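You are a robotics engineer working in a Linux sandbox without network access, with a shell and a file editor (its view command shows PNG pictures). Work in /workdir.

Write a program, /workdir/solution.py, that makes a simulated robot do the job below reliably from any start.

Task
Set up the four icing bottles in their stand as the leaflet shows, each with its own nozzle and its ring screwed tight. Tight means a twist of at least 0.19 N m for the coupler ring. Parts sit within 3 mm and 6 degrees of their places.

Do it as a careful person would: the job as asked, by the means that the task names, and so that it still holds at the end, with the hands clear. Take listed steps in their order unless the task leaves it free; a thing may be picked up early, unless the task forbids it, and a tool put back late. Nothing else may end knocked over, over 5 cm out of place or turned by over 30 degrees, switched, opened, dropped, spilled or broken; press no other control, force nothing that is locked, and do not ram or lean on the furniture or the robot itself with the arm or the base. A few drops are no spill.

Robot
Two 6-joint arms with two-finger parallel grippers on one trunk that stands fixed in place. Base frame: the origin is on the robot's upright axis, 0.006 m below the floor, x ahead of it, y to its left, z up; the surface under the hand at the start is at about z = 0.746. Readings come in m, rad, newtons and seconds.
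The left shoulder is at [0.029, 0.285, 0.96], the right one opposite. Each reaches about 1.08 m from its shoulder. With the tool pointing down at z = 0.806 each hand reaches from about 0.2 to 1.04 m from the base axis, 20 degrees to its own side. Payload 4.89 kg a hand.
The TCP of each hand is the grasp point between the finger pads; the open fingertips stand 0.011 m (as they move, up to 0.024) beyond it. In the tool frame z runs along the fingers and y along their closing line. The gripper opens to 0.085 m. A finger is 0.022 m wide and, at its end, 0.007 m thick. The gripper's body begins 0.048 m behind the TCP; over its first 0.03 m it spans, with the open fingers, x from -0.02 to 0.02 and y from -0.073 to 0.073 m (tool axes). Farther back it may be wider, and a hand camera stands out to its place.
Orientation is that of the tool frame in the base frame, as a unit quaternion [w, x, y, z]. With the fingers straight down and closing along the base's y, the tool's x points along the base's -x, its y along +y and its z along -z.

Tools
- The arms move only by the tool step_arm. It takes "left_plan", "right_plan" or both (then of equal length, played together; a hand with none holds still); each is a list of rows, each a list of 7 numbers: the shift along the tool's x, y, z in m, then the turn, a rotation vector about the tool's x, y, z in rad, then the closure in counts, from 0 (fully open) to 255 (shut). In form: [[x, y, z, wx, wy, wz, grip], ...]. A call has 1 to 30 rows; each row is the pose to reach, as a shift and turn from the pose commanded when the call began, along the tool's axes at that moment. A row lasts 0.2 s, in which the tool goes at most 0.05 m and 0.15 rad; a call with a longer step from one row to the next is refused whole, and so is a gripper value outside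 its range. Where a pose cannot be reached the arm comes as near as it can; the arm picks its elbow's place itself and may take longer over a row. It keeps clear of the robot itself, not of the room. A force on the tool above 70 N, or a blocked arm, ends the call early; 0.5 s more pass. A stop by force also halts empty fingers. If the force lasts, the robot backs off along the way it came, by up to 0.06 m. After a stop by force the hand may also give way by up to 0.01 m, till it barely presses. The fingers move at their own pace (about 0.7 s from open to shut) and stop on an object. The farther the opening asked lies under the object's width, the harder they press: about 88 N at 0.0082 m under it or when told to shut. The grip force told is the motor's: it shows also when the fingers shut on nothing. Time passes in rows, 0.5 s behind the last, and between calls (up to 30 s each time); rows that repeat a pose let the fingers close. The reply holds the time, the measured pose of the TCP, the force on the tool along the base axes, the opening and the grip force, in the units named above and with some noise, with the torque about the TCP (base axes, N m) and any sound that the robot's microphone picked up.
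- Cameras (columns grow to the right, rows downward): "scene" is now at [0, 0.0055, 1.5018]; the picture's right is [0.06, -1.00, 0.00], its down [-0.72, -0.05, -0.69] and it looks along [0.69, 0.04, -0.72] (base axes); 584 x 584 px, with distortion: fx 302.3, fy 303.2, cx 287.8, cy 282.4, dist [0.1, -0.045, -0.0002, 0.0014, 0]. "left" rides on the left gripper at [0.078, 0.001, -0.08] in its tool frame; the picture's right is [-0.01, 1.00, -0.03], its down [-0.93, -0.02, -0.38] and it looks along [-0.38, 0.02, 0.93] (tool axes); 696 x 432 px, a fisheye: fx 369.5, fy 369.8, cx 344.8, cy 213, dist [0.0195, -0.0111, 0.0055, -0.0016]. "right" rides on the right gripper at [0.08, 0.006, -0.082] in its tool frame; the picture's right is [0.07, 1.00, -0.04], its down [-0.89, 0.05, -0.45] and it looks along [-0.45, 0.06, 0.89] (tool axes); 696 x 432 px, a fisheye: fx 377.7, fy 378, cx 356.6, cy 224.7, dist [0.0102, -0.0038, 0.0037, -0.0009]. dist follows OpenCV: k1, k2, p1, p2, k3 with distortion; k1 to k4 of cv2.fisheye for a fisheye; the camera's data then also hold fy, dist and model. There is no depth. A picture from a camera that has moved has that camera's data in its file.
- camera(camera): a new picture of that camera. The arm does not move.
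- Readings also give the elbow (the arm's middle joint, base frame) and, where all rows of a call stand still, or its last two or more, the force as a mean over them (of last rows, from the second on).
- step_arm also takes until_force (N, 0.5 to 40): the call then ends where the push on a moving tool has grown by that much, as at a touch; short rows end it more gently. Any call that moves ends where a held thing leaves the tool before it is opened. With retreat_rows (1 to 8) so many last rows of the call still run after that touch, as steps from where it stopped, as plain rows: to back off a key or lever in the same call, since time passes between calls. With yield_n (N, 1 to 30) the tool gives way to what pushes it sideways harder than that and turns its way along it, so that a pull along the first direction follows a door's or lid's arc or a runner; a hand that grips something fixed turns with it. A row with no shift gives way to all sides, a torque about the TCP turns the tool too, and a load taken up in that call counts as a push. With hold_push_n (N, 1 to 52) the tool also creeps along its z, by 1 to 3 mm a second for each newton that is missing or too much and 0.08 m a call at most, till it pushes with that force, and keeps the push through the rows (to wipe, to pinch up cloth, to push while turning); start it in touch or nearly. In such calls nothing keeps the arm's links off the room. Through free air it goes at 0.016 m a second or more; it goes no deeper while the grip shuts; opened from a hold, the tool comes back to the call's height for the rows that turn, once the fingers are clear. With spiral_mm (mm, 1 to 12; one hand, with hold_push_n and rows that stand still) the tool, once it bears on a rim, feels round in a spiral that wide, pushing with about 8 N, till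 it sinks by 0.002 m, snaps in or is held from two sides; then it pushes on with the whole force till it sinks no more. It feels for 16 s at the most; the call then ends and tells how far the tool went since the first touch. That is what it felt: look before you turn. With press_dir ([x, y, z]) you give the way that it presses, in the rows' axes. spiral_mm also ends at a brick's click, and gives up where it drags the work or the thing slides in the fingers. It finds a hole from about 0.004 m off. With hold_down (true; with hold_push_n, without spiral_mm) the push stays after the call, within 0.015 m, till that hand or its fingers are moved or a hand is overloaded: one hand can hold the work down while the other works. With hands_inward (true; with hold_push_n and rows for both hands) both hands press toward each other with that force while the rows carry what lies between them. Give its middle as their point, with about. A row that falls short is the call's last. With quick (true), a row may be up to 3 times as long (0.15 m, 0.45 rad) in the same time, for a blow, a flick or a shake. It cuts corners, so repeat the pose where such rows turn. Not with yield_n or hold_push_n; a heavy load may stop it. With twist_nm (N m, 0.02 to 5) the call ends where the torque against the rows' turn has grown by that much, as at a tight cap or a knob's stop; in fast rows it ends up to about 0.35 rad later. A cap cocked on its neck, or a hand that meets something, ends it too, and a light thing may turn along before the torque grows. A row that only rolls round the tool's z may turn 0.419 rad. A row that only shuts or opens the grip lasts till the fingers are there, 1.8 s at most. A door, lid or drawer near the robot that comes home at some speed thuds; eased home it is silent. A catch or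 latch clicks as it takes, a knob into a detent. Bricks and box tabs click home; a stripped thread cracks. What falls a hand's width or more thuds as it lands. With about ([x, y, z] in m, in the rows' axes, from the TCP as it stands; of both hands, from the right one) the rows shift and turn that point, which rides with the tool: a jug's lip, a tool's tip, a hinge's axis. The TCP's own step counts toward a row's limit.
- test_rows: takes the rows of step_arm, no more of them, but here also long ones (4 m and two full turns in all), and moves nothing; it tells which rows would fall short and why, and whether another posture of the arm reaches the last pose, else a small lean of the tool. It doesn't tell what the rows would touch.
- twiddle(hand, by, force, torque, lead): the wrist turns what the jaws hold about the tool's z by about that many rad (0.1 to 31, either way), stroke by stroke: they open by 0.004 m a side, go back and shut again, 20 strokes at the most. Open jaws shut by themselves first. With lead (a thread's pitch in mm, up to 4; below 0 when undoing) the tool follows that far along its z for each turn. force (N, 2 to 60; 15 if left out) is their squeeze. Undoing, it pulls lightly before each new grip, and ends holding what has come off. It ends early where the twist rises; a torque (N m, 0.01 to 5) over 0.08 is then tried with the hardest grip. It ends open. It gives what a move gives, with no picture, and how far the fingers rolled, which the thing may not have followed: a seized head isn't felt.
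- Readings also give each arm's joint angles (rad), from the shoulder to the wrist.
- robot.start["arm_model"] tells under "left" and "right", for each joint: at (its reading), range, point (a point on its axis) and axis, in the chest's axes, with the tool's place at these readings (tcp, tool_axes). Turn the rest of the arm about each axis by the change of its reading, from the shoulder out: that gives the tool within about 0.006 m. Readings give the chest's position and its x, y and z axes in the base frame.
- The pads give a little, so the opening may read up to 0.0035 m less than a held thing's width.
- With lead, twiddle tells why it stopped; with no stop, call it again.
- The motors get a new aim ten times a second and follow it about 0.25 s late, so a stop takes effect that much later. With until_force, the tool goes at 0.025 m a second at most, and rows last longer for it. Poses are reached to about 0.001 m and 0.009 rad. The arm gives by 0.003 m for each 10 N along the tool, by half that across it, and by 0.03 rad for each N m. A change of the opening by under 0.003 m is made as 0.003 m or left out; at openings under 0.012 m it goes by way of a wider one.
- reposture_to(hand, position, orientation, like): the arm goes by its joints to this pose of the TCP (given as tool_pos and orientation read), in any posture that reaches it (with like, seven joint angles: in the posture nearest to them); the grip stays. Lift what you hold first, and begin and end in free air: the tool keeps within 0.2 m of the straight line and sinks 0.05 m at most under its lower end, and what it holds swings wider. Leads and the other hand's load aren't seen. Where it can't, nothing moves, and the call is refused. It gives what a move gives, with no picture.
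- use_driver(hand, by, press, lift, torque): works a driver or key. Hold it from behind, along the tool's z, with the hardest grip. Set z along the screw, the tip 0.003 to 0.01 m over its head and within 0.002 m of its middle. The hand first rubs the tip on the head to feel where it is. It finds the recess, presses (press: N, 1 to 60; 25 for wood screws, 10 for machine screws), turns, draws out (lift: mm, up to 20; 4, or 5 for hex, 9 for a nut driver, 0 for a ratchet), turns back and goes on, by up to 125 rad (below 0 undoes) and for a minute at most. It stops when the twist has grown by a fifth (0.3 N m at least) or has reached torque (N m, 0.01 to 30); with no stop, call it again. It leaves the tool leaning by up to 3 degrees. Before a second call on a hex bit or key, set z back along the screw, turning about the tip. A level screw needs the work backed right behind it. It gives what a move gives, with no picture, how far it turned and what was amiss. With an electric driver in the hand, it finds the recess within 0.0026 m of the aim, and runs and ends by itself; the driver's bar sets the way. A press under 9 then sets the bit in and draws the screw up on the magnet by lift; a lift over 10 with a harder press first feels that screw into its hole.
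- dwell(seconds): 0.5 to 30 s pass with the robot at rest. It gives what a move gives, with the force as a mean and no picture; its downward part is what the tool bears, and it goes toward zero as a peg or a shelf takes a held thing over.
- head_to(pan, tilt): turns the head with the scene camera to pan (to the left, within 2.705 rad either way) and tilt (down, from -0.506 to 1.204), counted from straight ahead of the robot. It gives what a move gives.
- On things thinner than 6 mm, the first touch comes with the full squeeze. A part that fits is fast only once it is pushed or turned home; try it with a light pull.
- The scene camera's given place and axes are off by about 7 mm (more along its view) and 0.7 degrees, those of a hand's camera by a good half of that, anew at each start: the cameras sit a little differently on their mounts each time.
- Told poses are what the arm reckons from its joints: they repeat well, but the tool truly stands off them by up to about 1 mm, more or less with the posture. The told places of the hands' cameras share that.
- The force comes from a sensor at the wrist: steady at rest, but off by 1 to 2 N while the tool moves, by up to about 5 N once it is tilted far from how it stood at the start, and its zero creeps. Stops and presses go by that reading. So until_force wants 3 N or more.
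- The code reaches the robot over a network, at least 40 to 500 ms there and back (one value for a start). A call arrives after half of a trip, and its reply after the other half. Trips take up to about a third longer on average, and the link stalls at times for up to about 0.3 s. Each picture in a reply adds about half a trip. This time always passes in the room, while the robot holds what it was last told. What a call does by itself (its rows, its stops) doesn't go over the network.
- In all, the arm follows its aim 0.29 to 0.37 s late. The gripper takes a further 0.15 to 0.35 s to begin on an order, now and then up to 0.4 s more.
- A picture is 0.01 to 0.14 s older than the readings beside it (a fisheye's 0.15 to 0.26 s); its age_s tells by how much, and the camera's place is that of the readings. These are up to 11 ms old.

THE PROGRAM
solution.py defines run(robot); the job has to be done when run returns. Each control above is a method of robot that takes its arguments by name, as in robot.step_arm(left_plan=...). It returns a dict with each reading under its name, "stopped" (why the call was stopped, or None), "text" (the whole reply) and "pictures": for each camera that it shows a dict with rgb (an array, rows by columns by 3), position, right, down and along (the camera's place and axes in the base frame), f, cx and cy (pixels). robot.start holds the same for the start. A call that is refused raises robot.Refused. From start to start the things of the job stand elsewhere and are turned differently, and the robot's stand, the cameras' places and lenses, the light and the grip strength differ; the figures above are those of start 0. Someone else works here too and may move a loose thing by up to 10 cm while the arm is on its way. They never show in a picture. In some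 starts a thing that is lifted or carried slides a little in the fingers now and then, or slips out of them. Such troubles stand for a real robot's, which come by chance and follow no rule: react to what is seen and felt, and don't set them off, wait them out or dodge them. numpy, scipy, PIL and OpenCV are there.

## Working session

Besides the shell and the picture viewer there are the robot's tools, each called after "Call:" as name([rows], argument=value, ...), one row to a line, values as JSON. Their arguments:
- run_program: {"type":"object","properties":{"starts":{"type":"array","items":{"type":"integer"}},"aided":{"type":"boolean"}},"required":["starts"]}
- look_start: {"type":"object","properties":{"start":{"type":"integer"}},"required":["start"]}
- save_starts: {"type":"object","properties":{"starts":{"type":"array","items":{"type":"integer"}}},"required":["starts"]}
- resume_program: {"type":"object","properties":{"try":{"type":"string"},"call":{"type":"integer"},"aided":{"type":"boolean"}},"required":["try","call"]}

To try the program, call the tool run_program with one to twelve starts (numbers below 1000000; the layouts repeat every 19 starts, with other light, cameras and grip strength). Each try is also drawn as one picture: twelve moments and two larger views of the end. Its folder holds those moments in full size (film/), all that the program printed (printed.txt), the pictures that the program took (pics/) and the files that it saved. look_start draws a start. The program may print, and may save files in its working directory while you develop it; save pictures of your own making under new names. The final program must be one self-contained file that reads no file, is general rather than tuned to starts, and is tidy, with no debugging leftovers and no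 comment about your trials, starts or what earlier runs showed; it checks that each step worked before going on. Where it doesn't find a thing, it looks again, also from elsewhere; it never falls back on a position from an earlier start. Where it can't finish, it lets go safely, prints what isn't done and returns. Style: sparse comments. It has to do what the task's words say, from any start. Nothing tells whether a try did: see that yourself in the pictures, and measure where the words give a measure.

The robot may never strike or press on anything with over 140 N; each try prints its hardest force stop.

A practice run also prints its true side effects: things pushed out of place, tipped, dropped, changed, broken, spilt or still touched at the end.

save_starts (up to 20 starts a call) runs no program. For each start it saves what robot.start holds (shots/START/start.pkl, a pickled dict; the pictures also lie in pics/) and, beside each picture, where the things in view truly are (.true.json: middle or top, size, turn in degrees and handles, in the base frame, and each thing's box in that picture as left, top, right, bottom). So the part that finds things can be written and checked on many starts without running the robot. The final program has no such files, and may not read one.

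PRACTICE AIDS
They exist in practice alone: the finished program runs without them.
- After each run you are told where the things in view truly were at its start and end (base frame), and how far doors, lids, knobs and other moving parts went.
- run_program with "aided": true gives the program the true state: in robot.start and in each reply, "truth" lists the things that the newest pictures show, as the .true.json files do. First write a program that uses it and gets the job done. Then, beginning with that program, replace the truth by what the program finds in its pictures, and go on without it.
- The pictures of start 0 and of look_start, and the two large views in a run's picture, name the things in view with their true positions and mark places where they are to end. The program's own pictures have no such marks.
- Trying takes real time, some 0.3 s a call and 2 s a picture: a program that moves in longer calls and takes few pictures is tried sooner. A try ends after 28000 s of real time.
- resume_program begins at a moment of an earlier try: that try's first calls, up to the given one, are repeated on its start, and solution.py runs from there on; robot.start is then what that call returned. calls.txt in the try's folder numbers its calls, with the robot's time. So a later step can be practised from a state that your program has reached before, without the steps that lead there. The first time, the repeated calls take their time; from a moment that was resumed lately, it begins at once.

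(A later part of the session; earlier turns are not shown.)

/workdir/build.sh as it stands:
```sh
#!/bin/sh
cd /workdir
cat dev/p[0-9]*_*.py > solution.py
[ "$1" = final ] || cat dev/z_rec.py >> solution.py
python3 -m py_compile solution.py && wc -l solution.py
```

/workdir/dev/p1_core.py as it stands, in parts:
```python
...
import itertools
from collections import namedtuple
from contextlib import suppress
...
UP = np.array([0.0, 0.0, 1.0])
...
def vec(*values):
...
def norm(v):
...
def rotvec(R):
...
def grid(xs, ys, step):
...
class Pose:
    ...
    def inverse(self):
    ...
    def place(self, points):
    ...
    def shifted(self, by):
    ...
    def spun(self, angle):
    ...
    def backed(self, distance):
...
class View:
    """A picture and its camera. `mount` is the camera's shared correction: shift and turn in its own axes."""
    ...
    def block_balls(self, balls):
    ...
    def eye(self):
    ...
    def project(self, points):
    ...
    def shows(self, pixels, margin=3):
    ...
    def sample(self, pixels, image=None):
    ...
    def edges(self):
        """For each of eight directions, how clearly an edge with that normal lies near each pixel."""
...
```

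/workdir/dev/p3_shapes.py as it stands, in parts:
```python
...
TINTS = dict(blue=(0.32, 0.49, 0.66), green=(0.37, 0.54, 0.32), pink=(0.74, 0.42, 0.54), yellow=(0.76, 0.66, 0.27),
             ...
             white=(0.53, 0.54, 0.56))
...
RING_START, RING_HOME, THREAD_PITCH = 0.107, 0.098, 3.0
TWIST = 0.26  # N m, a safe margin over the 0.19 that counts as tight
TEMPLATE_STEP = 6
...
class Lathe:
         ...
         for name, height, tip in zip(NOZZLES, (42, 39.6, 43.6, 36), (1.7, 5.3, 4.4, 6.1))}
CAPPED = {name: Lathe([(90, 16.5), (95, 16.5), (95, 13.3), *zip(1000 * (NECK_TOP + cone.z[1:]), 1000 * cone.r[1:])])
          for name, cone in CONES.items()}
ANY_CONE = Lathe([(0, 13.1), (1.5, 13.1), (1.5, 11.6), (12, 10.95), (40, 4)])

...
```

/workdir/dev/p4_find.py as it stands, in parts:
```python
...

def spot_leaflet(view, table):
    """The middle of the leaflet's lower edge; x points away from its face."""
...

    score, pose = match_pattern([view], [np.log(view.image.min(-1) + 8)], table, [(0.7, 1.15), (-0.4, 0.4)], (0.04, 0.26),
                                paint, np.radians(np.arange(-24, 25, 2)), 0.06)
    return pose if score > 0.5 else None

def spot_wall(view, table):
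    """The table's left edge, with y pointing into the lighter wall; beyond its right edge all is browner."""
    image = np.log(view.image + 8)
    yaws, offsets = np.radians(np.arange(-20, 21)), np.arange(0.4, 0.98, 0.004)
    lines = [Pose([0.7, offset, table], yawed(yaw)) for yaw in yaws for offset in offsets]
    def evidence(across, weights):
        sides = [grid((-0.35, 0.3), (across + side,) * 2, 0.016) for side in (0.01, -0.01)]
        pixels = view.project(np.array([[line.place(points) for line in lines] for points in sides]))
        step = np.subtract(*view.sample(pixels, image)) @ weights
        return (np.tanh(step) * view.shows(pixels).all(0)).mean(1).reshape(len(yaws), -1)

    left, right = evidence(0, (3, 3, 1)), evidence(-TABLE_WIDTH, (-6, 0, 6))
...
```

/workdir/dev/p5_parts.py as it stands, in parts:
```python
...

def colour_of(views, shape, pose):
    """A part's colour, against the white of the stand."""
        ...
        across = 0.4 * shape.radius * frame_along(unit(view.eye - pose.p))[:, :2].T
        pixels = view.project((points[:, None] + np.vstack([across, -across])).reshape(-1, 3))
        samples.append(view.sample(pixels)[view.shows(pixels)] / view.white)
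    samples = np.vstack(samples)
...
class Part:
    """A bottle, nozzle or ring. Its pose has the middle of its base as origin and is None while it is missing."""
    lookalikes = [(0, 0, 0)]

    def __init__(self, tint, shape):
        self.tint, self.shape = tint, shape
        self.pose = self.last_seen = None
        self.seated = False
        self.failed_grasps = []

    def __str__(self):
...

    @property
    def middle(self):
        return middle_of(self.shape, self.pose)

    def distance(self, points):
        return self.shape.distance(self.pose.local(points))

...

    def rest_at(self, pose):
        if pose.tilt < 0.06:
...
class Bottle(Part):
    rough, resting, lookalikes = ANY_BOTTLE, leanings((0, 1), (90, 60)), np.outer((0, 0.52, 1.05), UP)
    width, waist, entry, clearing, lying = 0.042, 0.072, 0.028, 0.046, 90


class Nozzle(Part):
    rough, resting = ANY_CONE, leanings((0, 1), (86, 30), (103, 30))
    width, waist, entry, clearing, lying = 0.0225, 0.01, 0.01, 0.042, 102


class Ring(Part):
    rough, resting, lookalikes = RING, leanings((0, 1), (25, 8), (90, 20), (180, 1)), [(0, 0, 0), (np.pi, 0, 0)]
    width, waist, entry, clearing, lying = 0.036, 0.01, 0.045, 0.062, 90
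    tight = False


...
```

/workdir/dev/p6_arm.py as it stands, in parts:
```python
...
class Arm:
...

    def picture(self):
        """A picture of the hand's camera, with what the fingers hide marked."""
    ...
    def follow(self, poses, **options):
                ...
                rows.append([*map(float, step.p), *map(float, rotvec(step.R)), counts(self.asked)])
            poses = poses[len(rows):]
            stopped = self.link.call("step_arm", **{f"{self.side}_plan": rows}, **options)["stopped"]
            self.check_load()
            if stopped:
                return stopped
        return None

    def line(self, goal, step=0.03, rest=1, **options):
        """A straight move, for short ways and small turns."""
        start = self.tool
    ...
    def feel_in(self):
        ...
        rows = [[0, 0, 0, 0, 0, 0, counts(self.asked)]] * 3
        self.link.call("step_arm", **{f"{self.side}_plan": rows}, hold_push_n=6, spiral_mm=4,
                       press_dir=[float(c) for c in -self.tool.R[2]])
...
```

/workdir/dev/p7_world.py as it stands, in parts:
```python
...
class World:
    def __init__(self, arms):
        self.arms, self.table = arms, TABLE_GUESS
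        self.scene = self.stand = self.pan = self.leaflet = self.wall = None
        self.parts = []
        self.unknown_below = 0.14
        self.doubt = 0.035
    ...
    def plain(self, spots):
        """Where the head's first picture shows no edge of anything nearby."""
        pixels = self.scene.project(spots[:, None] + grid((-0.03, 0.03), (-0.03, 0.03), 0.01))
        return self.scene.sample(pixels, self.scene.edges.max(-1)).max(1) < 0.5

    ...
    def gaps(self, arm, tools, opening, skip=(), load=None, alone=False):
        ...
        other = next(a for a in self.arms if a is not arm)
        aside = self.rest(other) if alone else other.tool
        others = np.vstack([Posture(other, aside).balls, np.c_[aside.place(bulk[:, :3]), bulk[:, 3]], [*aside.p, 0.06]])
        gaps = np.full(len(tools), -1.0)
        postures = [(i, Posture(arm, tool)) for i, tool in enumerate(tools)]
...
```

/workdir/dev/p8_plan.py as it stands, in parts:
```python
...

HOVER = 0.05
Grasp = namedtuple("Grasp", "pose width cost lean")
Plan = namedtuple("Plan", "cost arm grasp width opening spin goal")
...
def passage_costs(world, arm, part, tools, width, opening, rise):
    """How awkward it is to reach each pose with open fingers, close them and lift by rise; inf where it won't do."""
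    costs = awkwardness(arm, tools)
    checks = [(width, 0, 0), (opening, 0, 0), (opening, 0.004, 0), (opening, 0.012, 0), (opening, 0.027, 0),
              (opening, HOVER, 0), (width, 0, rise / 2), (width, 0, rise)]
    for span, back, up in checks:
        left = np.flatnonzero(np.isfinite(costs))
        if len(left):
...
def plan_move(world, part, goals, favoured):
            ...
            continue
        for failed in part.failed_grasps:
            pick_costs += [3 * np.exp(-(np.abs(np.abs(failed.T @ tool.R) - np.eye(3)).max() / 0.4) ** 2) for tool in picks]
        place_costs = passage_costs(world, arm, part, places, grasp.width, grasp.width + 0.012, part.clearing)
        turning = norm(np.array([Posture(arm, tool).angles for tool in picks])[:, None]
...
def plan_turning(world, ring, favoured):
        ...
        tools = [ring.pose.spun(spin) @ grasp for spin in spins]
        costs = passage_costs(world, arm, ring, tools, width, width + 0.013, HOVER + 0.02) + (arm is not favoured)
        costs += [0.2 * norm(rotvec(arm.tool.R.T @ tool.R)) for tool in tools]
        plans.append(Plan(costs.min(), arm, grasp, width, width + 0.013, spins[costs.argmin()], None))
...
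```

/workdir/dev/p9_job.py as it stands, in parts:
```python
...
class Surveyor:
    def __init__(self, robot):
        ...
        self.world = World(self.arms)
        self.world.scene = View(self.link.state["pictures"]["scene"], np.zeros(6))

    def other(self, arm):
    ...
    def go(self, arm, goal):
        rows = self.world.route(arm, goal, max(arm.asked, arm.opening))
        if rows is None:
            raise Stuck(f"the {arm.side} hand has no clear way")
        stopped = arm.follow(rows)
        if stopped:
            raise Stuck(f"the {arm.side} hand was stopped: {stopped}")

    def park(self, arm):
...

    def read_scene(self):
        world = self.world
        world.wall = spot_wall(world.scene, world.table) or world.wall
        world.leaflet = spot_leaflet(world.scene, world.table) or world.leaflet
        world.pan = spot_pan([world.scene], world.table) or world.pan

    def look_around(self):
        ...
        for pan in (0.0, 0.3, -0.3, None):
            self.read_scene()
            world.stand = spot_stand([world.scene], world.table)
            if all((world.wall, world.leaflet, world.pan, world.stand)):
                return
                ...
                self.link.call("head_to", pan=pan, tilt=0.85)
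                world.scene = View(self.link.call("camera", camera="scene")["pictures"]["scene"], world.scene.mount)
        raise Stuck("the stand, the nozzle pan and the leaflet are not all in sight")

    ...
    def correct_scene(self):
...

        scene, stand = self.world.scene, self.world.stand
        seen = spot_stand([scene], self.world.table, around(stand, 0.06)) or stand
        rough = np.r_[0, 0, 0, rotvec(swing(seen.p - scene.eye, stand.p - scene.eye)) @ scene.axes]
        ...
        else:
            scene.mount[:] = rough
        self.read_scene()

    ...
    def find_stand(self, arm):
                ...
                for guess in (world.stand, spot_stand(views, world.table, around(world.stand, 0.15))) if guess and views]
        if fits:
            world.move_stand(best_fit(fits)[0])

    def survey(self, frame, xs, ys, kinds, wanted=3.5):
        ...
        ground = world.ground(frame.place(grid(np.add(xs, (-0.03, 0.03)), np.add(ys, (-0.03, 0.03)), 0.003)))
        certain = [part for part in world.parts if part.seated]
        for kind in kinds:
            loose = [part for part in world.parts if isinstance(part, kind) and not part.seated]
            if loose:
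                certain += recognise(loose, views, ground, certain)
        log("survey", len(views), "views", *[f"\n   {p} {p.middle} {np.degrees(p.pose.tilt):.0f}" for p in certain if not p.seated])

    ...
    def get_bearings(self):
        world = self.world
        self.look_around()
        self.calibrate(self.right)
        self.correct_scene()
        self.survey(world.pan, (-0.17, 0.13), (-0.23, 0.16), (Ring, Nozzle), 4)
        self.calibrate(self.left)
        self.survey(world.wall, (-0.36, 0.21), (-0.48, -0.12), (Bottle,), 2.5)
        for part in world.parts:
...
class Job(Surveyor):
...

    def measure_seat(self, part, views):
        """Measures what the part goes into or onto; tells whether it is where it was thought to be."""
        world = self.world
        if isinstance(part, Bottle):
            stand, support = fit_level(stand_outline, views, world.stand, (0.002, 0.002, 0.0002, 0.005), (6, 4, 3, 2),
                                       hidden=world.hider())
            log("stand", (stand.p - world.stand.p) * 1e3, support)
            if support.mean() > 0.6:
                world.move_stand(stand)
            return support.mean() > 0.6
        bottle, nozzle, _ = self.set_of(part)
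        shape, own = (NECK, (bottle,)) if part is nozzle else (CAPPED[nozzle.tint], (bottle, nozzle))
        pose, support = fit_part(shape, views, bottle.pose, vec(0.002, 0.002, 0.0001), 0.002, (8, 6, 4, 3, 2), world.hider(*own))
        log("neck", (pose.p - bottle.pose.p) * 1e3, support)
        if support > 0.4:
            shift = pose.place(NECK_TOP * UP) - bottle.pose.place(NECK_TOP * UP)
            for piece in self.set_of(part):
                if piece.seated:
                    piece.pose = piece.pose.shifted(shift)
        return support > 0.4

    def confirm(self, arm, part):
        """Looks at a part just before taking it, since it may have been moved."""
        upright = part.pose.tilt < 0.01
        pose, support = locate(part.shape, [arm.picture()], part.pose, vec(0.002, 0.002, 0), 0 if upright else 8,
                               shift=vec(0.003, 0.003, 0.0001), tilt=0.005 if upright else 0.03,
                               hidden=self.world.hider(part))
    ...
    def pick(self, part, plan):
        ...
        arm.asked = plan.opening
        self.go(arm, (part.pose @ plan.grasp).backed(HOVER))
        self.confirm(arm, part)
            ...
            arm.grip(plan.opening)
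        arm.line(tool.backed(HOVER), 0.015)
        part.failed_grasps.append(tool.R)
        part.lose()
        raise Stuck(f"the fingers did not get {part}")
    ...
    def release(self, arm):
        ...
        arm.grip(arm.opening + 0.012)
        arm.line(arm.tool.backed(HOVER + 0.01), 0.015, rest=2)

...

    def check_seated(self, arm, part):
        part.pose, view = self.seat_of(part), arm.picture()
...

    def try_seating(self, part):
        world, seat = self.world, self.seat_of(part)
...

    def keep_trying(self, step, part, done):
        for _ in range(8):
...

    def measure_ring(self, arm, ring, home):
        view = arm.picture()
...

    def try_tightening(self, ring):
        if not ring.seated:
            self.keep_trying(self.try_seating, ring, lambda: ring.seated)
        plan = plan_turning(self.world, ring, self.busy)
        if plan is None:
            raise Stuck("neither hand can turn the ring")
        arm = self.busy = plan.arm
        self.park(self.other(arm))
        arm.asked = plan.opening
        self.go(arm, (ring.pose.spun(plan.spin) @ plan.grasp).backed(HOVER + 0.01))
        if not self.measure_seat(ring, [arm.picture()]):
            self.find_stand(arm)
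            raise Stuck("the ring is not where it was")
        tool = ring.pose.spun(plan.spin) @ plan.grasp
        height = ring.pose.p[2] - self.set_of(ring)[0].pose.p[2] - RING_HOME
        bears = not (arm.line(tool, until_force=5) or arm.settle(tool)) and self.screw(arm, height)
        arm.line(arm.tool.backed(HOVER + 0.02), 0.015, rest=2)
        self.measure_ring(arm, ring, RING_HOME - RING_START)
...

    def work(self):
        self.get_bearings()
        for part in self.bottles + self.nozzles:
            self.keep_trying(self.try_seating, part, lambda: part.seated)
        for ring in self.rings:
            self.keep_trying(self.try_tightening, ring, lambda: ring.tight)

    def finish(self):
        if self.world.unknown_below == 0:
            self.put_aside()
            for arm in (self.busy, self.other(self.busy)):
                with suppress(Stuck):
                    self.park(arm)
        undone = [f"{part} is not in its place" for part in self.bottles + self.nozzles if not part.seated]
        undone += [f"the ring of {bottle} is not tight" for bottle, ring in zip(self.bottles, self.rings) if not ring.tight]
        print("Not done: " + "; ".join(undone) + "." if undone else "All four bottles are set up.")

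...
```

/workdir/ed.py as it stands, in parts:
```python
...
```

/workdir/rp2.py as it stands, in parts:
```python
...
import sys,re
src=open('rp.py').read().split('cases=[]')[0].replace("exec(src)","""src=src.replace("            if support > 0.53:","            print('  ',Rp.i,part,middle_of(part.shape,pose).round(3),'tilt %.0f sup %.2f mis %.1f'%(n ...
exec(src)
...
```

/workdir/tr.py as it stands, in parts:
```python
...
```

```bash
cd /workdir && sed -n '/^\[19[2-9]\]/,/^\[22[0-9]\]/p' runs/013_start106/log.txt | cut -c1-130 | head -20; python3 sh.py runs/013_start106 210-215 | cut -c1-230; python3 tr.py runs/013_start106 'blue|round|stand' 211-216; grep -h -B3 " feel " runs/013_start*/log.txt | cut -c1-110
```

```text
[192] neck [-0.4261 -0.9077  0.0039] 0.558
[192] seated? 0.824
[192] sits [0.2227 0.1305 0.0495] 5.485
[200] inspect [-2.2 -2.3 -4.3] 1.213 0.746
[200] neck [-2.1 -2.6  0. ] 0.756
[200] sits [-0.416   0.4608  0.6883] 0.000
[200] PLAN the white ring True right cost 2.5 beta -0 open 0.049 tilt 0
[202] confirm [ 1.3  0.1 -0. ] 0.094 0.967
[204] descended [0.5006 0.4813 0.2504] None [0.1 0.8 0.1]
[206] gripped 0.036 45.4 [0.3 0.4 0.4]
[209] in hand [-0.3625  0.      0.4256] False [ 0.4293 -0.2541 -0.    ] 0.924
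[209] neck [-0.1 -1.7  0. ] 0.759
[212] lowered [ 0.4 -0.1  3.8] [0.9 0.2 0.8]
[213] feel None [ 0.6764 -0.1042  0.8815] , tilt: [-0.049, 0.866]
[216] neck [ 2.5 -0.1  0. ] 0.407
[216] seated? 0.918
[216] sits [0.4 2.6 0. ] 1.127
[224] inspect [ 0.3  2.4 -4. ] 0.407 0.962
210 step_arm {'right_plan': (3, [-0.002, -0.0, 0.009, 0.0, 0.0, 0.0, 162.27]), 'until_force': 5} t 544.0 [0.6706, -0.1054, 0.9332] [0.4, 0.3, 0.3] [-0.05, 0.04, 0.02] 0.0356 45.0 ["right joints allow a turn about the tool's z of: 
211 step_arm {'right_plan': (3, [0.0, 0.0, 0.0, 0.0, 0.0, 0.0, 162.27]), 'until_force': 5} t 545.4 [0.6706, -0.1054, 0.9333] [0.5, 0.3, -0.1] [-0.06, 0.07, 0.03] 0.0356 45.7 ["right joints allow a turn about the tool's z of: [1.57
212 step_arm {'right_plan': (18, [-0.0, 0.0, 0.059, 0.0, 0.0, 0.0, 162.27]), 'until_force': 4} t 549.2 [0.6712, -0.1053, 0.884] [0.9, 0.2, 0.8] [-0.05, 0.13, 0.03] 0.0356 44.5 ["right joints allow a turn about the tool's z of: [1.
213 step_arm {'right_plan': (3, [0.0, 0.0, 0.0, 0.0, 0.0, 0.0, 162.27]), 'hold_push_n': 6, 'spiral_mm': 4, 'press_dir': [-0.003345066376787558, 0.0021900793004535034, 0.9999920070098527]} t 566.6 [0.6764, -0.1042, 0.8815] [-4.2, 3
214 step_arm {'right_plan': (2, [0.0, 0.0, 0.0, 0.0, 0.0, 0.0, 112.727])} t 568.5 [0.6765, -0.1043, 0.8816] [0.1, 1.0, 0.6] [-0.16, 0.03, 0.03] 0.0476 0.0 ["right joints allow a turn about the tool's z of: [1.571, -4.363]"]
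215 step_arm {'right_plan': (9, [0.0, 0.0, -0.06, 0.0, 0.0, 0.0, 112.727])} t 571.1 [0.6772, -0.1055, 0.939] [0.3, 0.7, -0.7] [-0.1, 0.04, 0.02] 0.0476 0.0 ["right joints allow a turn about the tool's z of: [1.571, -4.363]"]
211 step_arm [] [('bottle', [0.594, -0.031, 0.755], 0, 143.0), ('blue', [0.671, -0.104, 0.807], 0, 54.0), ('round', [0.671, -0.105, 0.878], 0, -69.0)]
212 step_arm [] [('bottle', [0.594, -0.031, 0.755], 0, 143.0), ('blue', [0.671, -0.104, 0.807], 0, 54.0), ('round', [0.671, -0.105, 0.878], 0, -69.0)]
213 step_arm [] [('bottle', [0.596, -0.031, 0.755], 0, 144.0), ('blue', [0.676, -0.103, 0.808], 1, 54.0), ('round', [0.678, -0.104, 0.879], 1, -69.0)]
214 step_arm [] [('bottle', [0.596, -0.031, 0.755], 0, 144.0), ('blue', [0.675, -0.102, 0.807], 0, 54.0), ('round', [0.674, -0.103, 0.878], 0, -72.0)]
215 step_arm [] [('bottle', [0.596, -0.031, 0.755], 0, 144.0), ('blue', [0.675, -0.102, 0.807], 0, 54.0), ('round', [0.674, -0.103, 0.878], 0, -72.0)]
216 camera ['right'] [('bottle', [0.596, -0.031, 0.755], 0, 144.0), ('blue', [0.675, -0.102, 0.807], 0, 54.0), ('round', [0.674, -0.103, 0.878], 0, -72.0)]
[358] in hand [-0.8608  0.     -0.9031] False [ 0.3389 -0.4061 -0.    ] 0.985
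[358] neck [ 0.2 -3.6 -0. ] 0.798
[361] lowered [ 0.1 -0.4  3.6] [ 0.   0.3 -0.8]
[362] feel None [0.7232 0.1057 0.8853] , tilt: [0.122, 0.682]
--
[92] in hand [-2.2  0.   1. ] False [-0.021   0.3387 -0.0056] 0.798
[92] stand [-0.0687  0.4347  0.0088] [0.9677]
[95] lowered [-0.2 -0.7 26.7] [-0.5 -0.2 -2.6]
[96] feel stopped in row 3 (left hand): it sank and bears again, or is held from two sides; the commanded pose
--
[285] in hand [0.6524 0.     0.3595] False [-0.4853 -0.012   0.13  ] 0.786
[285] neck [0.6191 0.1887 0.0107] 0.784
[288] lowered [-0.2  0.1  4.6] [-0.2 -0.3 -0.2]
[289] feel None [0.7924 0.1045 0.8975] , tilt: [0.106, 0.782]
--
[209] in hand [-0.3625  0.      0.4256] False [ 0.4293 -0.2541 -0.    ] 0.924
[209] neck [-0.1 -1.7  0. ] 0.759
[212] lowered [ 0.4 -0.1  3.8] [0.9 0.2 0.8]
[213] feel None [ 0.6764 -0.1042  0.8815] , tilt: [-0.049, 0.866]
--
[280] in hand [-0.9199  0.     -0.0018] False [-0.0373 -0.4483  0.    ] 0.971
[280] neck [ 0.4542 -0.2187 -0.0004] 0.759
[283] lowered [ 0.5 -0.   5.1] [0.3 0.7 1.2]
[284] feel None [0.5936 0.007  0.8815] , tilt: [-0.049, 0.866]
--
[189] in hand [ 0.94    0.     -0.4883] False [-0.3626 -0.3545 -0.    ] 0.925
[189] neck [ 0.1377 -0.906   0.0001] 0.734
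[192] lowered [0.8 0.4 3.8] [0.2 0.  0.7]
[193] feel None [0.5519 0.0072 0.891 ] , tilt: [0.066, 0.948]
--
[173] in hand [2.1 0.  3. ] True [-0.  -3.3  0. ] 0.706
[173] stand [0.6118 0.3667 0.049 ] [0.9675]
[176] lowered [ 0.3 -0.6 26.6] [-0.2 -0.2 -2.7]
[177] feel stopped in row 3 (left hand): it sank and bears again, or is held from two sides; the commanded pos
--
[212] in hand [-0.0602 -0.     -0.1947] False [1.6 0.8 0. ] 0.746
[212] neck [ 2.2 -2.4 -0. ] 0.437
[215] lowered [ 0.1 -0.1 43. ] [-0.8  0.4  0.8]
[216] feel None [0.7295 0.0561 0.9182] , tilt: [0.093, 0.873]
--
[311] in hand [ 0.2014 -0.     -0.1109] False [ 0.6549 -0.3013 -0.    ] 0.970
[311] neck [ 2.3 -0.9  0. ] 0.410
[314] lowered [0.9 0.1 4. ] [-0.5 -0.2  0.3]
[315] feel stopped in row 3 (right hand): it sank and bears again, or is held from two sides; the commanded po
--
[138] in hand [ 1.9 -0.   2.3] True [-0.   3.3 -2.1] 0.929
[138] neck [-0.2956 -0.7709  0.002 ] 0.774
[141] lowered [-0.3  0.2  9.7] [ 0.7  2.8 -2.8]
[142] feel None [0.5012 0.0407 0.8991] , tilt: [0.098, 0.771]
--
[109] in hand [-0.7058  0.      1.2824] False [-1.2  1.4 -0.7] 0.539
[109] stand [ 0.0151 -0.3933 -0.0385] [0.9872]
[112] lowered [0.8 0.2 6.7] [ 0.3 -0.6  1.8]
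[113] feel None [0.7691 0.2155 0.8346] , tilt: [0.152, 0.819]
--
[186] in hand [ 0.0062  0.     -0.4318] False [0.4 1.3 0. ] 0.662
[186] neck [ 0.8201 -0.3523 -0.0018] 0.623
[189] lowered [ 0.2 -0.3  3.8] [-0.2  0.   1. ]
[190] feel None [0.5587 0.1897 0.889 ] , tilt: [0.152, 0.819]
--
[226] in hand [0.3826 0.     0.8908] False [-0.0477 -0.5468 -0.    ] 0.855
[226] neck [-0.1358 -0.8331  0.0022] 0.684
[229] lowered [-0.2  0.2  3.8] [0.3 0.  1.1]
[230] feel None [0.6238 0.1739 0.8897] , tilt: [0.152, 0.819]
```

```bash
cd /workdir && python3 - <<'E'
from ed import sub
sub('p3',('''CAPPED = {name: Lathe([(90, 16.5), (95, 16.5), (95, 13.3), *zip(1000 * (NECK_TOP + cone.z[1:]), 1000 * cone.r[1:])])
          for name, cone in CONES.items()}
''',''),("TWIST = 0.26 ","TWIST = 0.27 "))
sub('p4',
('''def spot_leaflet(view, table):''','''def spot_leaflet(views, table):'''),
('''    score, pose = match_pattern([view], [np.log(view.image.min(-1) + 8)], table, [(0.7, 1.15), (-0.4, 0.4)], (0.04, 0.26),
                                paint, np.radians(np.arange(-24, 25, 2)), 0.06)''',
'''    score, pose = match_pattern(views, [np.log(view.image.min(-1) + 8) for view in views], table, [(0.7, 1.15), (-0.4, 0.4)],
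                                (0.04, 0.26), paint, np.radians(np.arange(-24, 25, 2)), 0.06)'''),
('def spot_wall(view, table)','def spot_wall(views, table)'),
('''    image = np.log(view.image + 8)
    yaws,''','''    yaws,'''),
('''        pixels = view.project(np.array([[line.place(points) for line in lines] for points in sides]))
        step = np.subtract(*view.sample(pixels, image)) @ weights
        return (np.tanh(step) * view.shows(pixels).all(0)).mean(1).reshape(len(yaws), -1)
''','''        points, total, seen = np.array([[line.place(side) for line in lines] for side in sides]), 0, 0
        for view in views:
            pixels = view.project(points)
            shown = view.shows(pixels).all(0)
            total += shown * np.tanh(np.subtract(*view.sample(pixels, np.log(view.image + 8))) @ weights)
            seen += shown
        return (total / np.maximum(seen, 1)).mean(1).reshape(len(yaws), -1)
'''))
sub('p5',
('''def colour_of(views, shape, pose):''','''def colour_of(views, shape, pose, hidden=None):'''),
('''        pixels = view.project((points[:, None] + np.vstack([across, -across])).reshape(-1, 3))
''','''        spots = (points[:, None] + np.vstack([across, -across])).reshape(-1, 3)
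        pixels = view.project(spots[~hidden(spots, view.eye)] if hidden else spots)
'''),
('''    lookalikes = [(0, 0, 0)]

    def __init__''','''    lookalikes, clarity = [(0, 0, 0)], 0.53

    def __init__'''),
('''        self.failed_grasps = []
''',''),
('''    def distance(self, points):
        return self.shape.distance(self.pose''','''    @property
    def done(self):
        return self.seated

    def distance(self, points):
        return self.shape.distance(self.pose'''),
('''    def rest_at(''','''    def shows_colour(self, views, hidden):
        return tint_mismatch(colour_of(views, self.shape, self.pose, hidden), TINTS[self.tint]) < 3.3

    def rest_at('''),
('''    width, waist, entry, clearing, lying = 0.042, 0.072, 0.028, 0.046, 90
''','''    width, waist, lying, clarity = 0.042, 0.072, 90, 0.6
    hover, clearing, entry, snag, feel = 0.075, 0.046, 0.028, 0.015, 4
'''),
('''    width, waist, entry, clearing, lying = 0.0225, 0.01, 0.01, 0.042, 102
''','''    width, waist, lying = 0.0225, 0.01, 102
    hover, clearing, entry, snag, feel = 0.05, 0.042, 0.01, 0.005, 4
'''),
('''    width, waist, entry, clearing, lying = 0.036, 0.01, 0.045, 0.062, 90
    tight = False
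''','''    width, waist, lying = 0.036, 0.01, 90
    hover, clearing, entry, snag, feel = 0.05, 0.062, 0.045, 0.003, 2
    tight = False

    @property
    def done(self):
        return self.seated and self.tight
'''),
('''"""A bottle, nozzle or ring. Its pose has the middle of its base as origin and is None while it is missing."""''',
'''"""A bottle, nozzle or ring. Its pose has the middle of its base as origin and is None while it is missing.

    The hand looks at it from `hover` short of the grasp and brings it to `clearing` over its seat. It may first touch
    at `entry`; if it bears higher than `snag`, the hand feels round by `feel` mm.
    """'''),
("if support > 0.53:","if support > kind.clarity:"))
sub('p6',
('''    def picture(self):''','''    def bulk(self, tool):
        """The whole arm as a few large balls."""
        hand = self.hand_balls(OPEN)
        hand = np.vstack([hand[hand[:, 3] > 0.011], [(0, y, -0.025, 0.045) for y in (-0.04, 0.04)]])
        return np.vstack([Posture(self, tool).balls, np.c_[tool.place(hand[:, :3]), hand[:, 3]]])

    def picture(self):'''),
('''            poses = poses[len(rows):]
''','''            last, poses = poses[len(rows) - 1], poses[len(rows):]
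'''),
('''                return stopped
        return None
''','''                return stopped
            if norm(last.p - self.tool.p) > 0.008 or norm(rotvec(last.R.T @ self.tool.R)) > 0.06:
                return "it fell short"
        return None
'''),
("spiral_mm=4,","spiral_mm=self.load.feel,"))
sub('p7',
('''        self.scene = self.stand = self.pan = self.leaflet = self.wall = None
        self.parts = []
''','''        self.stand = self.pan = self.leaflet = self.wall = None
        self.parts, self.scenes, self.mishaps = [], [], []
'''),
('''        """Where the head's first picture shows no edge of anything nearby."""
        pixels = self.scene.project(spots[:, None] + grid((-0.03, 0.03), (-0.03, 0.03), 0.01))
        return self.scene.sample(pixels, self.scene.edges.max(-1)).max(1) < 0.5''',
'''        """Where the head's last picture shows no edge of anything nearby."""
        scene = self.scenes[-1]
        pixels = scene.project(spots[:, None] + grid((-0.03, 0.03), (-0.03, 0.03), 0.01))
        return scene.sample(pixels, scene.edges.max(-1)).max(1) < 0.5'''),
('''        aside = self.rest(other) if alone else other.tool
        others = np.vstack([Posture(other, aside).balls, np.c_[aside.place(bulk[:, :3]), bulk[:, 3]], [*aside.p, 0.06]])
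''','''        others = other.bulk(self.rest(other) if alone else other.tool)
'''))
sub('p8',
('''              (opening, HOVER, 0), (width''','''              (opening, part.hover, 0), (width'''),
('''    costs = awkwardness(arm, tools)
    checks''','''    costs = awkwardness(arm, tools)
    for failed in world.mishaps:
        unlike = [np.abs(np.abs(failed.R.T @ tool.R) - np.eye(3)).max() / 0.4 + norm(failed.p - tool.p) / 0.15 for tool in tools]
        costs += 3 * np.exp(-np.square(unlike))
    checks'''),
('''        for failed in part.failed_grasps:
            pick_costs += [3 * np.exp(-(np.abs(np.abs(failed.T @ tool.R) - np.eye(3)).max() / 0.4) ** 2) for tool in picks]
''',''),
("HOVER = 0.05\n","RETREAT, STROKE, STROKE_ROWS = 0.06, 0.9, 30\n"),
('''        costs = passage_costs(world, arm, ring, tools, width, width + 0.013, HOVER + 0.02) + (arm is not favoured)
''','''        costs = passage_costs(world, arm, ring, tools, width, width + 0.013, RETREAT + 0.01) + (arm is not favoured)
        costs += sum(awkwardness(arm, [tool.spun(k * STROKE / 3) for tool in tools]) for k in (1, 2, 3)) / 3
'''))
sub('p9',
('''        self.world.scene = View(self.link.state["pictures"]["scene"], np.zeros(6))
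''','''        self.head_mount = np.zeros(6)
'''),
('''        if rows is None:
            raise Stuck(f"the {arm.side} hand has no clear way")
        stopped = arm.follow(rows)
        if stopped:
            raise Stuck(f"the {arm.side} hand was stopped: {stopped}")
''','''        stopped = arm.follow(rows) if rows else "there is no clear way"
        if stopped:
            self.world.mishaps.append(goal)
            raise Stuck(f"the {arm.side} hand did not arrive: {stopped}")
'''),
('''    def read_scene(self):
        world = self.world
        world.wall = spot_wall(world.scene, world.table) or world.wall
        world.leaflet = spot_leaflet(world.scene, world.table) or world.leaflet
        world.pan = spot_pan([world.scene], world.table) or world.pan
''','''    def see_scene(self):
        view = View(self.link.call("camera", camera="scene")["pictures"]["scene"], self.head_mount)
        view.block_balls(np.vstack([arm.bulk(arm.tool) for arm in self.arms]) + (0, 0, 0, 0.005))
        self.world.scenes.append(view)
        self.read_scenes()

    def read_scenes(self):
        world = self.world
        world.wall = spot_wall(world.scenes, world.table) or world.wall
        world.leaflet = spot_leaflet(world.scenes, world.table) or world.leaflet
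        world.pan = spot_pan(world.scenes, world.table) or world.pan
        log("scenes", *[x and np.r_[x.p[:2], x.yaw] for x in (world.wall, world.leaflet, world.pan)])
'''),
('''            self.read_scene()
            world.stand = spot_stand([world.scene], world.table)
''','''            self.see_scene()
            world.stand = spot_stand(world.scenes, world.table)
'''),
('''                world.scene = View(self.link.call("camera", camera="scene")["pictures"]["scene"], world.scene.mount)
''',''),
('''        scene, stand = self.world.scene, self.world.stand
''','''        scene, stand = self.world.scenes[-1], self.world.stand
'''),
('''            scene.mount[:] = rough
        self.read_scene()''','''            scene.mount[:] = rough
        self.read_scenes()'''),
('''        certain = [part for part in world.parts if part.seated]
        for kind in kinds:
            loose = [part for part in world.parts if isinstance(part, kind) and not part.seated]
''','''        sought = [part for part in world.parts if isinstance(part, kinds) and not part.seated
                  and (part.pose is None or norm(area[:, :2] - part.middle[:2]).min() < 0.025)]
        certain = [part for part in world.parts if part.pose is not None and part not in sought]
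        for kind in kinds:
            loose = [part for part in sought if isinstance(part, kind)]
'''),
('''for p in certain if not p.seated])''','''for p in certain if p in sought])'''),
('''        self.look_around()
        self.calibrate(self.right)
''','''        self.look_around()
        for arm in self.arms:
            self.park(arm)
        self.see_scene()
        self.calibrate(self.right)
'''),
("(-0.36, 0.21), (-0.48, -0.12), (Bottle,), 2.5)","(-0.39, 0.21), (-0.49, -0.07), (Bottle,), 3)"),
("self.go(arm, (part.pose @ plan.grasp).backed(HOVER))","self.go(arm, (part.pose @ plan.grasp).backed(part.hover))"),
('''        arm.line(tool.backed(HOVER), 0.015)
        part.failed_grasps.append(tool.R)
''','''        arm.line(tool.backed(part.hover), 0.015)
        self.world.mishaps.append(tool)
'''),
("arm.line(arm.tool.backed(HOVER + 0.01), 0.015, rest=2)","arm.line(arm.tool.backed(RETREAT), 0.015, rest=2)"),
)
s=open('dev/p9_job.py').read()
def between(a,b,new):
    global s
    i=s.index('    def '+a+'('); j=s.index('    def '+b+'(')
    s=s[:i]+new+s[j:]
between('measure_seat','confirm','''    def measure_seat(self, part, views):
        """Measures what the part goes into or onto; tells whether that is as it was thought to be."""
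        world = self.world
        if isinstance(part, Bottle):
            stand, support = fit_level(stand_outline, views, world.stand, (0.002, 0.002, 0.0002, 0.005), (6, 4, 3, 2),
                                       hidden=world.hider())
            log("stand", (stand.p - world.stand.p) * 1e3, support)
            if support.mean() > 0.6:
                world.move_stand(stand)
            return support.mean() > 0.6
        pieces = self.set_of(part)
        below = pieces[:pieces.index(part)]
        self.shift_set(part, self.seat_of(below[0]).p - below[0].pose.p)
        shift, support = fit_stack(below, views, world.hider)
        if support[0] > 0.45:
            self.shift_set(part, shift)
        log("neck", shift * 1e3, support, [round(tint_mismatch(colour_of(views, p.shape, p.pose, world.hider(p)), TINTS[p.tint]), 1).item() for p in below])
        return (norm(shift) < 0.004 and support[0] > 0.52 and (part.seated or support.min() > 0.52)
                and all(piece.shows_colour(views, world.hider(piece)) for piece in below))

    def shift_set(self, part, by):
        for piece in self.set_of(part):
            if piece.seated:
                piece.pose = piece.pose.shifted(by)

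''')
between('check_seated','try_seating','''    def check_closely(self, arm, part):
        part.seated = False
        self.measure_seat(part, self.inspect(arm, part, self.seat_of(part).shifted(0.005 * UP)))
        if not close_to(part.pose, self.seat_of(part)):
            raise Stuck(f"{part} does not sit in its place")
        part.pose, part.seated = self.seat_of(part), True

    def check_seated(self, arm, part):
        part.pose, view = self.seat_of(part), arm.picture()
        self.measure_seat(part, [view])
        pose, support = fit_part(part.shape, [view], self.seat_of(part), vec(0.003, 0.003, 0.0002), 0.05, (8, 6, 4, 3, 2),
                                 self.world.hider(part))
        log("seated?", support)
        if support > 0.55 and close_to(pose, self.seat_of(part)):
            part.pose, part.seated = self.seat_of(part), True
        else:
            self.check_closely(arm, part)

    def insert(self, arm, goal):
        part, helper = arm.load, self.other(arm)
        offset = self.seat_of(part).inverse() @ goal
        if not self.measure_seat(part, [self.carry(arm, goal)]):
            self.find_stand(helper)
            if not isinstance(part, Bottle):
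                self.check_closely(helper, self.set_of(part)[isinstance(part, Ring)])
            self.park(helper)
            self.measure_seat(part, [self.carry(arm, self.seat_of(part) @ offset)])
        if self.lower(arm, self.seat_of(part) @ offset, part.entry) > part.snag:
            arm.feel_in()
        self.release(arm)
        self.check_seated(arm, part)

''')
between('keep_trying','measure_ring','''    def run_down(self, arm, angle):
        """Spins the loose ring along its thread with a light grip, and returns by how much."""
        rolled = 0.0
        for _ in range(3):
            if abs(angle) - rolled < 0.8:
                break
            reply = self.link.call("twiddle", hand=arm.side, by=float(angle - np.sign(angle) * rolled), force=10, torque=0.08,
                                   lead=float(np.sign(angle) * THREAD_PITCH))
            rolled += abs(reply.get("fingers rolled", 0))
            log("twiddle", rolled, reply["stopped"], arm.tool.p, arm.reading("force"))
            if reply["stopped"]:
                break
        return rolled

    def stroke(self, arm, R, way):
        """One slow, firm turn of the ring from or to this orientation; its angle, and whether the twist ended it."""
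        arm.line(Pose(arm.tool.p, R).spun(STROKE * (way < 0)))
        arm.grip(Ring.width - 2 * SQUEEZE)
        start = arm.tool
        rows = [start.spun(angle).backed(-angle * THREAD_PITCH / 2000 / np.pi)
                for angle in np.linspace(0, way * STROKE, STROKE_ROWS + 1)[1:]]
        stopped = arm.follow(rows, twist_nm=TWIST if way > 0 else 2 * TWIST)
        log("stroke", stopped, rotvec(start.R.T @ arm.tool.R)[2], arm.opening, arm.reading("force"), arm.reading("torque"))
        bears = arm.gripping and "torque" in (stopped or "")
        arm.grip(Ring.width + 0.012)
        return rotvec(start.R.T @ arm.tool.R)[2], bears

    def screw(self, arm, height):
        """Turns the ring between the fingers home from so high up; tells whether it then bears the twist."""
        due, R = 2000 * np.pi * height / THREAD_PITCH, arm.tool.R
        # Quick strokes stop late and would drag the stand round, so the last ones are slow.
        rolled, bears = self.run_down(arm, max(due - 2, 0)), False
        arm.asked = Ring.width + 0.012
        for _ in range(8):
            angle, bears = self.stroke(arm, R, 1)
            rolled += angle
            if bears:
                break
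        if bears and rolled < due - 6:
            # It binds far too early, so it is cocked: undo it and let it settle.
            self.stroke(arm, R, -1)
            self.run_down(arm, -rolled - 1)
            arm.grip(Ring.width + 0.012)
            return False
        return bears

''')
s=s.replace('''        if not ring.seated:
            self.keep_trying(self.try_seating, ring, lambda: ring.seated)
''','').replace('HOVER + 0.01','RETREAT').replace('HOVER + 0.02','RETREAT + 0.01')
s=s.replace('''        if not self.measure_seat(ring, [arm.picture()]):
            self.find_stand(arm)
            raise Stuck("the ring is not where it was")
''','''        if not self.measure_seat(ring, [arm.picture()]) and not ring.doubted:
            ring.doubted = True
            self.find_stand(arm)
            raise Stuck("the ring may not be where it was")
        ring.doubted = False
''')
between('work','finish','''    def work(self):
        self.get_bearings()
        tries = Counter()
        while part := next((part for part in self.world.parts if not part.done), None):
            tries[part] += 1
            if tries[part] > 12:
                raise Stuck(f"all tries with {part} have failed")
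            try:
                (self.try_tightening if part.seated else self.try_seating)(part)
            except Missing:
                raise
            except Stuck as trouble:
                print(f"Trying again: {trouble}.")
                self.put_aside()

''')
s=s.replace("if not ring.tight]","if not ring.done]")
open('dev/p9_job.py','w').write(s)
sub('p1',("import namedtuple","import Counter, namedtuple"))
sub('p5',("    tight = False\n","    tight = doubted = False\n"))
E
./build.sh; grep -n "HOVER\|world.scene\b\|failed_grasps" dev/*.py; cat fake.py
```

```text
1893 solution.py
# kinematic stand-in for the robot, to test planning without the simulator
from dv import *
import time,sys
class Fake:
    class Refused(Exception): pass
    def __init__(s,start):
        s.start=start; s.st=dict(s.start); s.rows=0
    def step_arm(s,**kw):
        for h in ('left','right'):
            if h+'_plan' in kw:
                rows=np.array(kw[h+'_plan']); s.rows+=len(rows)+3
                prev=np.zeros(7)
                for r in rows:
                    assert norm(r[:3]-prev[:3])<=0.05 and norm(rotvec(turn(prev[3:6]).T@turn(r[3:6])))<=0.15,(r,prev)
                    prev=r
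                P=Pose(s.st[h+'_tool_pos'],Rotation.from_quat(np.roll(s.st[h+'_orientation'],-1)).as_matrix())@Pose(r[:3],turn(r[3:6]))
                s.st[h+'_tool_pos']=P.p; s.st[h+'_orientation']=np.roll(Rotation.from_matrix(P.R).as_quat(),1)
                s.st[h+'_grip_width']=np.interp(-r[6],-np.array((255, 230, 200, 160, 120, 80, 40, 0)),(0, 0.0083, 0.0182, 0.0323, 0.0452, 0.0584, 0.0723, 0.085))
        return dict(s.st,stopped=None)
    def camera(s,camera): return dict(pictures=s.start['pictures'])
def make(n):
    W=pickle.load(open(f'v/world{n}.pkl','rb'))
    f=Fake(W['start']); j=Job(f); w=j.world
    for k,v in W['w'].items(): setattr(w,k,Pose(*v))
    w.table=w.stand.p[2]-.04; w.unknown_below=0.; w.doubt=.02
    for a in j.arms: a.mount[:]=W['mounts'][a.side]; a.check_load=lambda:None
    for p,q in zip(w.parts,W['parts']):
        p.pose=Pose(*q)
        if p.pose.tilt>2.4: p.pose=turned_in_place(p.shape,p.pose,turn([np.pi,0,0]))
    return f,j,w
def beta(plan): return np.degrees(np.arctan2(-plan.grasp.axis[0], -plan.grasp.axis[2]))
if __name__=='__main__':
  for n in (DATA[int(sys.argv[1])::2] if len(sys.argv)==2 else map(int,sys.argv[2:])):
    f,j,w=make(n); out=f'{n} (L{n%19}):'; t0=time.time(); tp=0
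    for part in w.parts:
      if isinstance(part,Bottle): part.pose=j.seat_of(part); part.seated=True; continue
      try:
        for hop in range(3):
            seat=j.seat_of(part); step = 90 if isinstance(part, Bottle) else 15
            t1=time.time()
            plan = plan_move(w, part, [seat.spun(a) for a in np.radians(np.arange(0, 360, step))], j.busy)
            direct=plan is not None
            plan=plan or plan_relay(w,part,j.busy); tp+=time.time()-t1
            if plan is None: out+=f' {part.tint}:NONE'; break
            out+=' %s%s[t%.0f b%.0f c%.1f%s]'%(plan.arm.side[0],'' if direct else 'RELAY',np.degrees(part.pose.tilt),beta(plan),plan.cost,' z%.0f'%(1e3*plan.grasp.place(vec(0,0,.024))[2]) if abs(beta(plan))<50 else ' d%.1f'%(1e3*abs(plan.grasp.place(vec(0,0,.0243))[0])))
            arm=j.busy=plan.arm; j.park(j.other(arm)); part.pose=part.pose.spun(plan.spin); arm.asked=plan.opening
            tool=part.pose@plan.grasp
            j.go(arm,tool.backed(HOVER)); arm.line(tool); arm.grip(plan.width); arm.load,arm.held=part,plan.grasp.inverse()
            arm.line(tool.shifted(.03*UP))
            above = plan.goal.shifted(part.clearing * UP) @ arm.held.inverse()
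            j.go(arm,above); arm.line(plan.goal@plan.grasp); j.release(arm)
            if direct: part.seated=True; break
        if isinstance(part,Ring):
            plan=plan_turning(w,part,j.busy)
            out+='T:NONE' if plan is None else 'T%s%.1f'%(plan.arm.side[0],plan.cost)
            if plan:
                arm=j.busy=plan.arm; j.park(j.other(arm)); arm.asked=plan.opening
                j.go(arm,(part.pose.spun(plan.spin) @ plan.grasp).backed(HOVER + 0.01))
      except Stuck as e: out+=f' STUCK({e})'; part.pose=j.seat_of(part); j.left.load=j.right.load=None
    print(out,'motion %.0fs cpu %.0f plan %.0f'%(f.rows*.2,time.time()-t0,tp),flush=True)
```

```bash
cd /workdir && python3 - <<'E'
from ed import sub
s=open('dev/p9_job.py').read()
i=s.index('    def try_tightening'); j=s.index('        tool = ring.pose.spun(plan.spin) @ plan.grasp')
s=s[:i]+'''    def try_tightening(self, ring):
        for second_look in (False, True):
            plan = plan_turning(self.world, ring, self.busy)
            if plan is None:
                raise Stuck("neither hand can turn the ring")
            arm = self.busy = plan.arm
            self.park(self.other(arm))
            arm.asked = plan.opening
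            self.go(arm, (ring.pose.spun(plan.spin) @ plan.grasp).backed(RETREAT))
            if self.measure_seat(ring, [arm.picture()]) or second_look:
                break
            self.find_stand(arm)
'''+s[j:]
open('dev/p9_job.py','w').write(s)
sub('p5',("    tight = doubted = False\n","    tight = False\n"))
sub('p9',('''        if fits:
            world.move_stand(best_fit(fits)[0])
''','''        log("find stand", *[(np.round(1e3 * (f[0].p - world.stand.p)), f[1]) for f in fits])
        if not fits or best_fit(fits)[1].mean() < 0.45:
            raise Stuck("the stand is not clearly seen")
        world.move_stand(best_fit(fits)[0])
'''))
sub('fake.py',("tool.backed(HOVER)","tool.backed(part.hover)"),("HOVER + 0.01","RETREAT"),("      if isinstance(part,Bottle): part.pose=j.seat_of(part); part.seated=True; continue\n",""))
E
./build.sh; python3 fake.py 0 > v/o0 2>&1 & python3 fake.py 1 > v/o1 2>&1; wait; cat v/o0 v/o1 | sed -E 's/ (z|d)[0-9.]+\]/]/g; s/t0 //g' | cut -c1-330
```

```text
1894 solution.py
2 (L2): l[b-0 c0.8] l[b-0 c0.8] l[b15 c1.3] l[b-0 c0.8] r[t108 b-90 c9.1] r[t86 b-75 c5.1] r[t87 b-75 c5.2] r[b-15 c3.6] r[b-0 c2.8]Tr1.2 r[b-0 c2.7]Tr1.2 r[t33 b30 c2.9]Tr1.3 r[b-0 c2.7]Tr1.2 motion 257s cpu 33 plan 27
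38 (L0): l[b-0 c0.9] l[b-15 c1.0] l[b-15 c1.1] l[b-0 c0.8] l[b15 c3.6] l[b-0 c3.2] l[b-15 c3.3] r[b15 c5.1] r[b-0 c2.7]Tr1.2 r[b-0 c2.9]Tr1.2 r[b-0 c2.9]Tr1.2 r[b-15 c3.0]Tr1.3 motion 222s cpu 38 plan 33
41 (L3): l[b-15 c1.3] l[b-15 c1.3] l[b-0 c0.8] l[b-0 c0.9] l[b15 c3.7] r[t102 b90 c9.4] r[t103 b90 c6.9] r[t99 b90 c6.8] r[b-0 c2.7]Tr1.2 r[b-0 c2.8]Tr1.3 r[b-0 c2.9]Tr1.3 r[b15 c3.9]Tr1.3 motion 250s cpu 31 plan 25
44 (L6): l[b-15 c1.0] l[b-0 c1.0] l[b-0 c0.9] l[b-0 c0.8] r[b-0 c4.8] r[b-0 c3.2] r[b-15 c3.8] r[b-0 c3.1] r[b-0 c2.8]Tr1.2 r[t17 b15 c3.8]Tr1.3 r[b-0 c2.7]Tr1.2 r[b-0 c2.7]Tr1.3 motion 225s cpu 39 plan 34
46 (L8): l[b-0 c0.8] l[b-0 c0.9] l[b15 c1.0] l[b-0 c0.9] l[b-15 c3.4] r[t85 b-75 c6.6] r[b-0 c3.3] r[b-0 c3.3] r[b-0 c2.7]Tr1.2 r[b-0 c2.8]Tr1.2 r[b-0 c2.8]Tr1.3 r[b-0 c2.8]Tr1.2 motion 236s cpu 42 plan 35
48 (L10): l[b-0 c1.7] l[b15 c1.1] l[b15 c1.0] l[b-0 c0.8] l[b-30 c4.1] l[b-30 c4.0] r[t86 b-75 c6.9] r[b-15 c3.4] r[b-0 c2.8]Tr1.2 r[b-0 c2.8]Tr1.2 r[b-0 c2.7]Tr1.2 r[b-15 c3.1]Tl2.2 motion 237s cpu 35 plan 29
50 (L12): l[b-0 c0.8] l[b15 c1.1] l[b-0 c0.8] l[b-0 c0.9] r[b-15 c5.9] r[b-0 c3.2] r[b-0 c3.3] r[b-0 c3.2] r[b-0 c2.9]Tr1.2 r[b15 c3.0]Tr1.3 r[b-0 c2.9]Tr1.2 r[t10 b15 c4.2]Tr1.3 motion 227s cpu 41 plan 35
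52 (L14): l[b-0 c0.9] l[b-0 c0.9] l[b15 c1.4] l[b-0 c0.9] l[b-30 c3.8] r[t102 b-90 c8.2] r[b-0 c3.2] r[b15 c3.4] r[b-0 c2.7]Tr1.2 r[b-0 c3.2]Tr1.2 r[b-0 c2.8]Tr1.2 r[b-15 c2.9]Tr1.3 motion 233s cpu 39 plan 33
54 (L16): l[b-0 c0.8] l[b15 c1.4] l[b-0 c0.9] l[b30 c1.7] r[b-0 c4.9] r[b-0 c3.4] r[b-0 c3.4] r[b15 c3.4] r[b-0 c2.2]Tr1.2 r[b-15 c2.7]Tr1.3 r[t27 b15 c2.7]Tr1.3 r[b-0 c2.8]Tr1.2 motion 232s cpu 44 plan 38
Traceback (most recent call last):
  File "/workdir/fake.py", line 42, in <module>
    plan=plan or plan_relay(w,part,j.busy); tp+=time.time()-t1
                 ~~~~~~~~~~^^^^^^^^^^^^^^^
  File "<string>", line 104, in plan_relay
  File "<string>", line 96, in landings
  File "<string>", line 68, in free_spots
  File "<string>", line 76, in plain
IndexError: list index out of range
4 (L4): l[b-0 c0.8] l[b-0 c0.8] l[b-0 c0.9] l[b15 c2.2] r[t91 b-90 c7.6] r[b-15 c3.3] r[b-15 c2.6] r[b-15 c3.4] r[b-0 c2.8]Tr1.2 r[b-0 c2.7]Tr1.2 r[t27 b15 c2.4]Tl2.2 l[b-0 c2.7]Tl1.2 motion 241s cpu 34 plan 29
39 (L1): l[b-0 c1.2] l[b-0 c0.8] l[b-0 c0.8] l[b-0 c0.8] r[b-15 c4.8] r[b-30 c6.1] r[b-0 c3.2] r[b-15 c3.4] r[t26 b-15 c2.7]Tr1.2 r[b-0 c2.7]Tr1.2 r[b-0 c2.7]Tr1.2 r[b-0 c2.7]Tr1.2 motion 220s cpu 34 plan 29
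43 (L5): l[b-15 c1.3] l[b-0 c1.1] l[b-0 c0.9] l[b-0 c0.8] l[b-0 c3.2] l[b-0 c3.3] l[b-0 c3.3] l[b-0 c3.3] l[b-0 c2.8]Tl1.2 l[b-0 c2.7]Tl1.2 l[t17 b-0 c2.9]Tl1.2 l[b-0 c2.7]Tl1.2 motion 223s cpu 39 plan 33
45 (L7): l[b-0 c0.8] l[b-0 c1.0] l[b-0 c0.8] l[b-0 c0.9] l[b-0 c3.1] l[b-30 c4.0] l[t103 b-90 c6.8] l[b-30 c3.9] l[b-0 c2.7]Tl1.2 l[b-0 c2.8]Tl1.2 l[b-0 c3.0]Tl1.2 l[t30 b-30 c3.1]Tl1.4 motion 234s cpu 38 plan 31
47 (L9): l[b-15 c1.3] l[b-15 c1.6] l[b15 c1.2] l[b-0 c0.8] r[b15 c5.4] r[b-0 c3.2] r[t102 b90 c6.6] r[t100 b75 c8.8] r[b-0 c2.7]Tr1.2 r[b-0 c2.7]Tr1.2 r[b15 c4.4]Tr1.4 r[b-0 c2.9]Tr1.2 motion 240s cpu 40 plan 34
49 (L11): l[b-0 c0.8] l[b-0 c1.0] l[b-0 c0.8] l[b-0 c0.8] l[b-30 c4.0] l[b15 c3.4] r[t103 b-90 c8.9] r[t101 b-90 c6.2] r[b-0 c2.8]Tr1.2 r[b-0 c2.8]Tr1.3 r[b-0 c2.9]Tr1.2 r[t22 b-15 c2.6]Tr1.3 motion 244s cpu 37 plan 31
Traceback (most recent call last):
  File "/workdir/fake.py", line 42, in <module>
    plan=plan or plan_relay(w,part,j.busy); tp+=time.time()-t1
                 ~~~~~~~~~~^^^^^^^^^^^^^^^
  File "<string>", line 104, in plan_relay
  File "<string>", line 96, in landings
  File "<string>", line 68, in free_spots
  File "<string>", line 76, in plain
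IndexError: list index out of range
```

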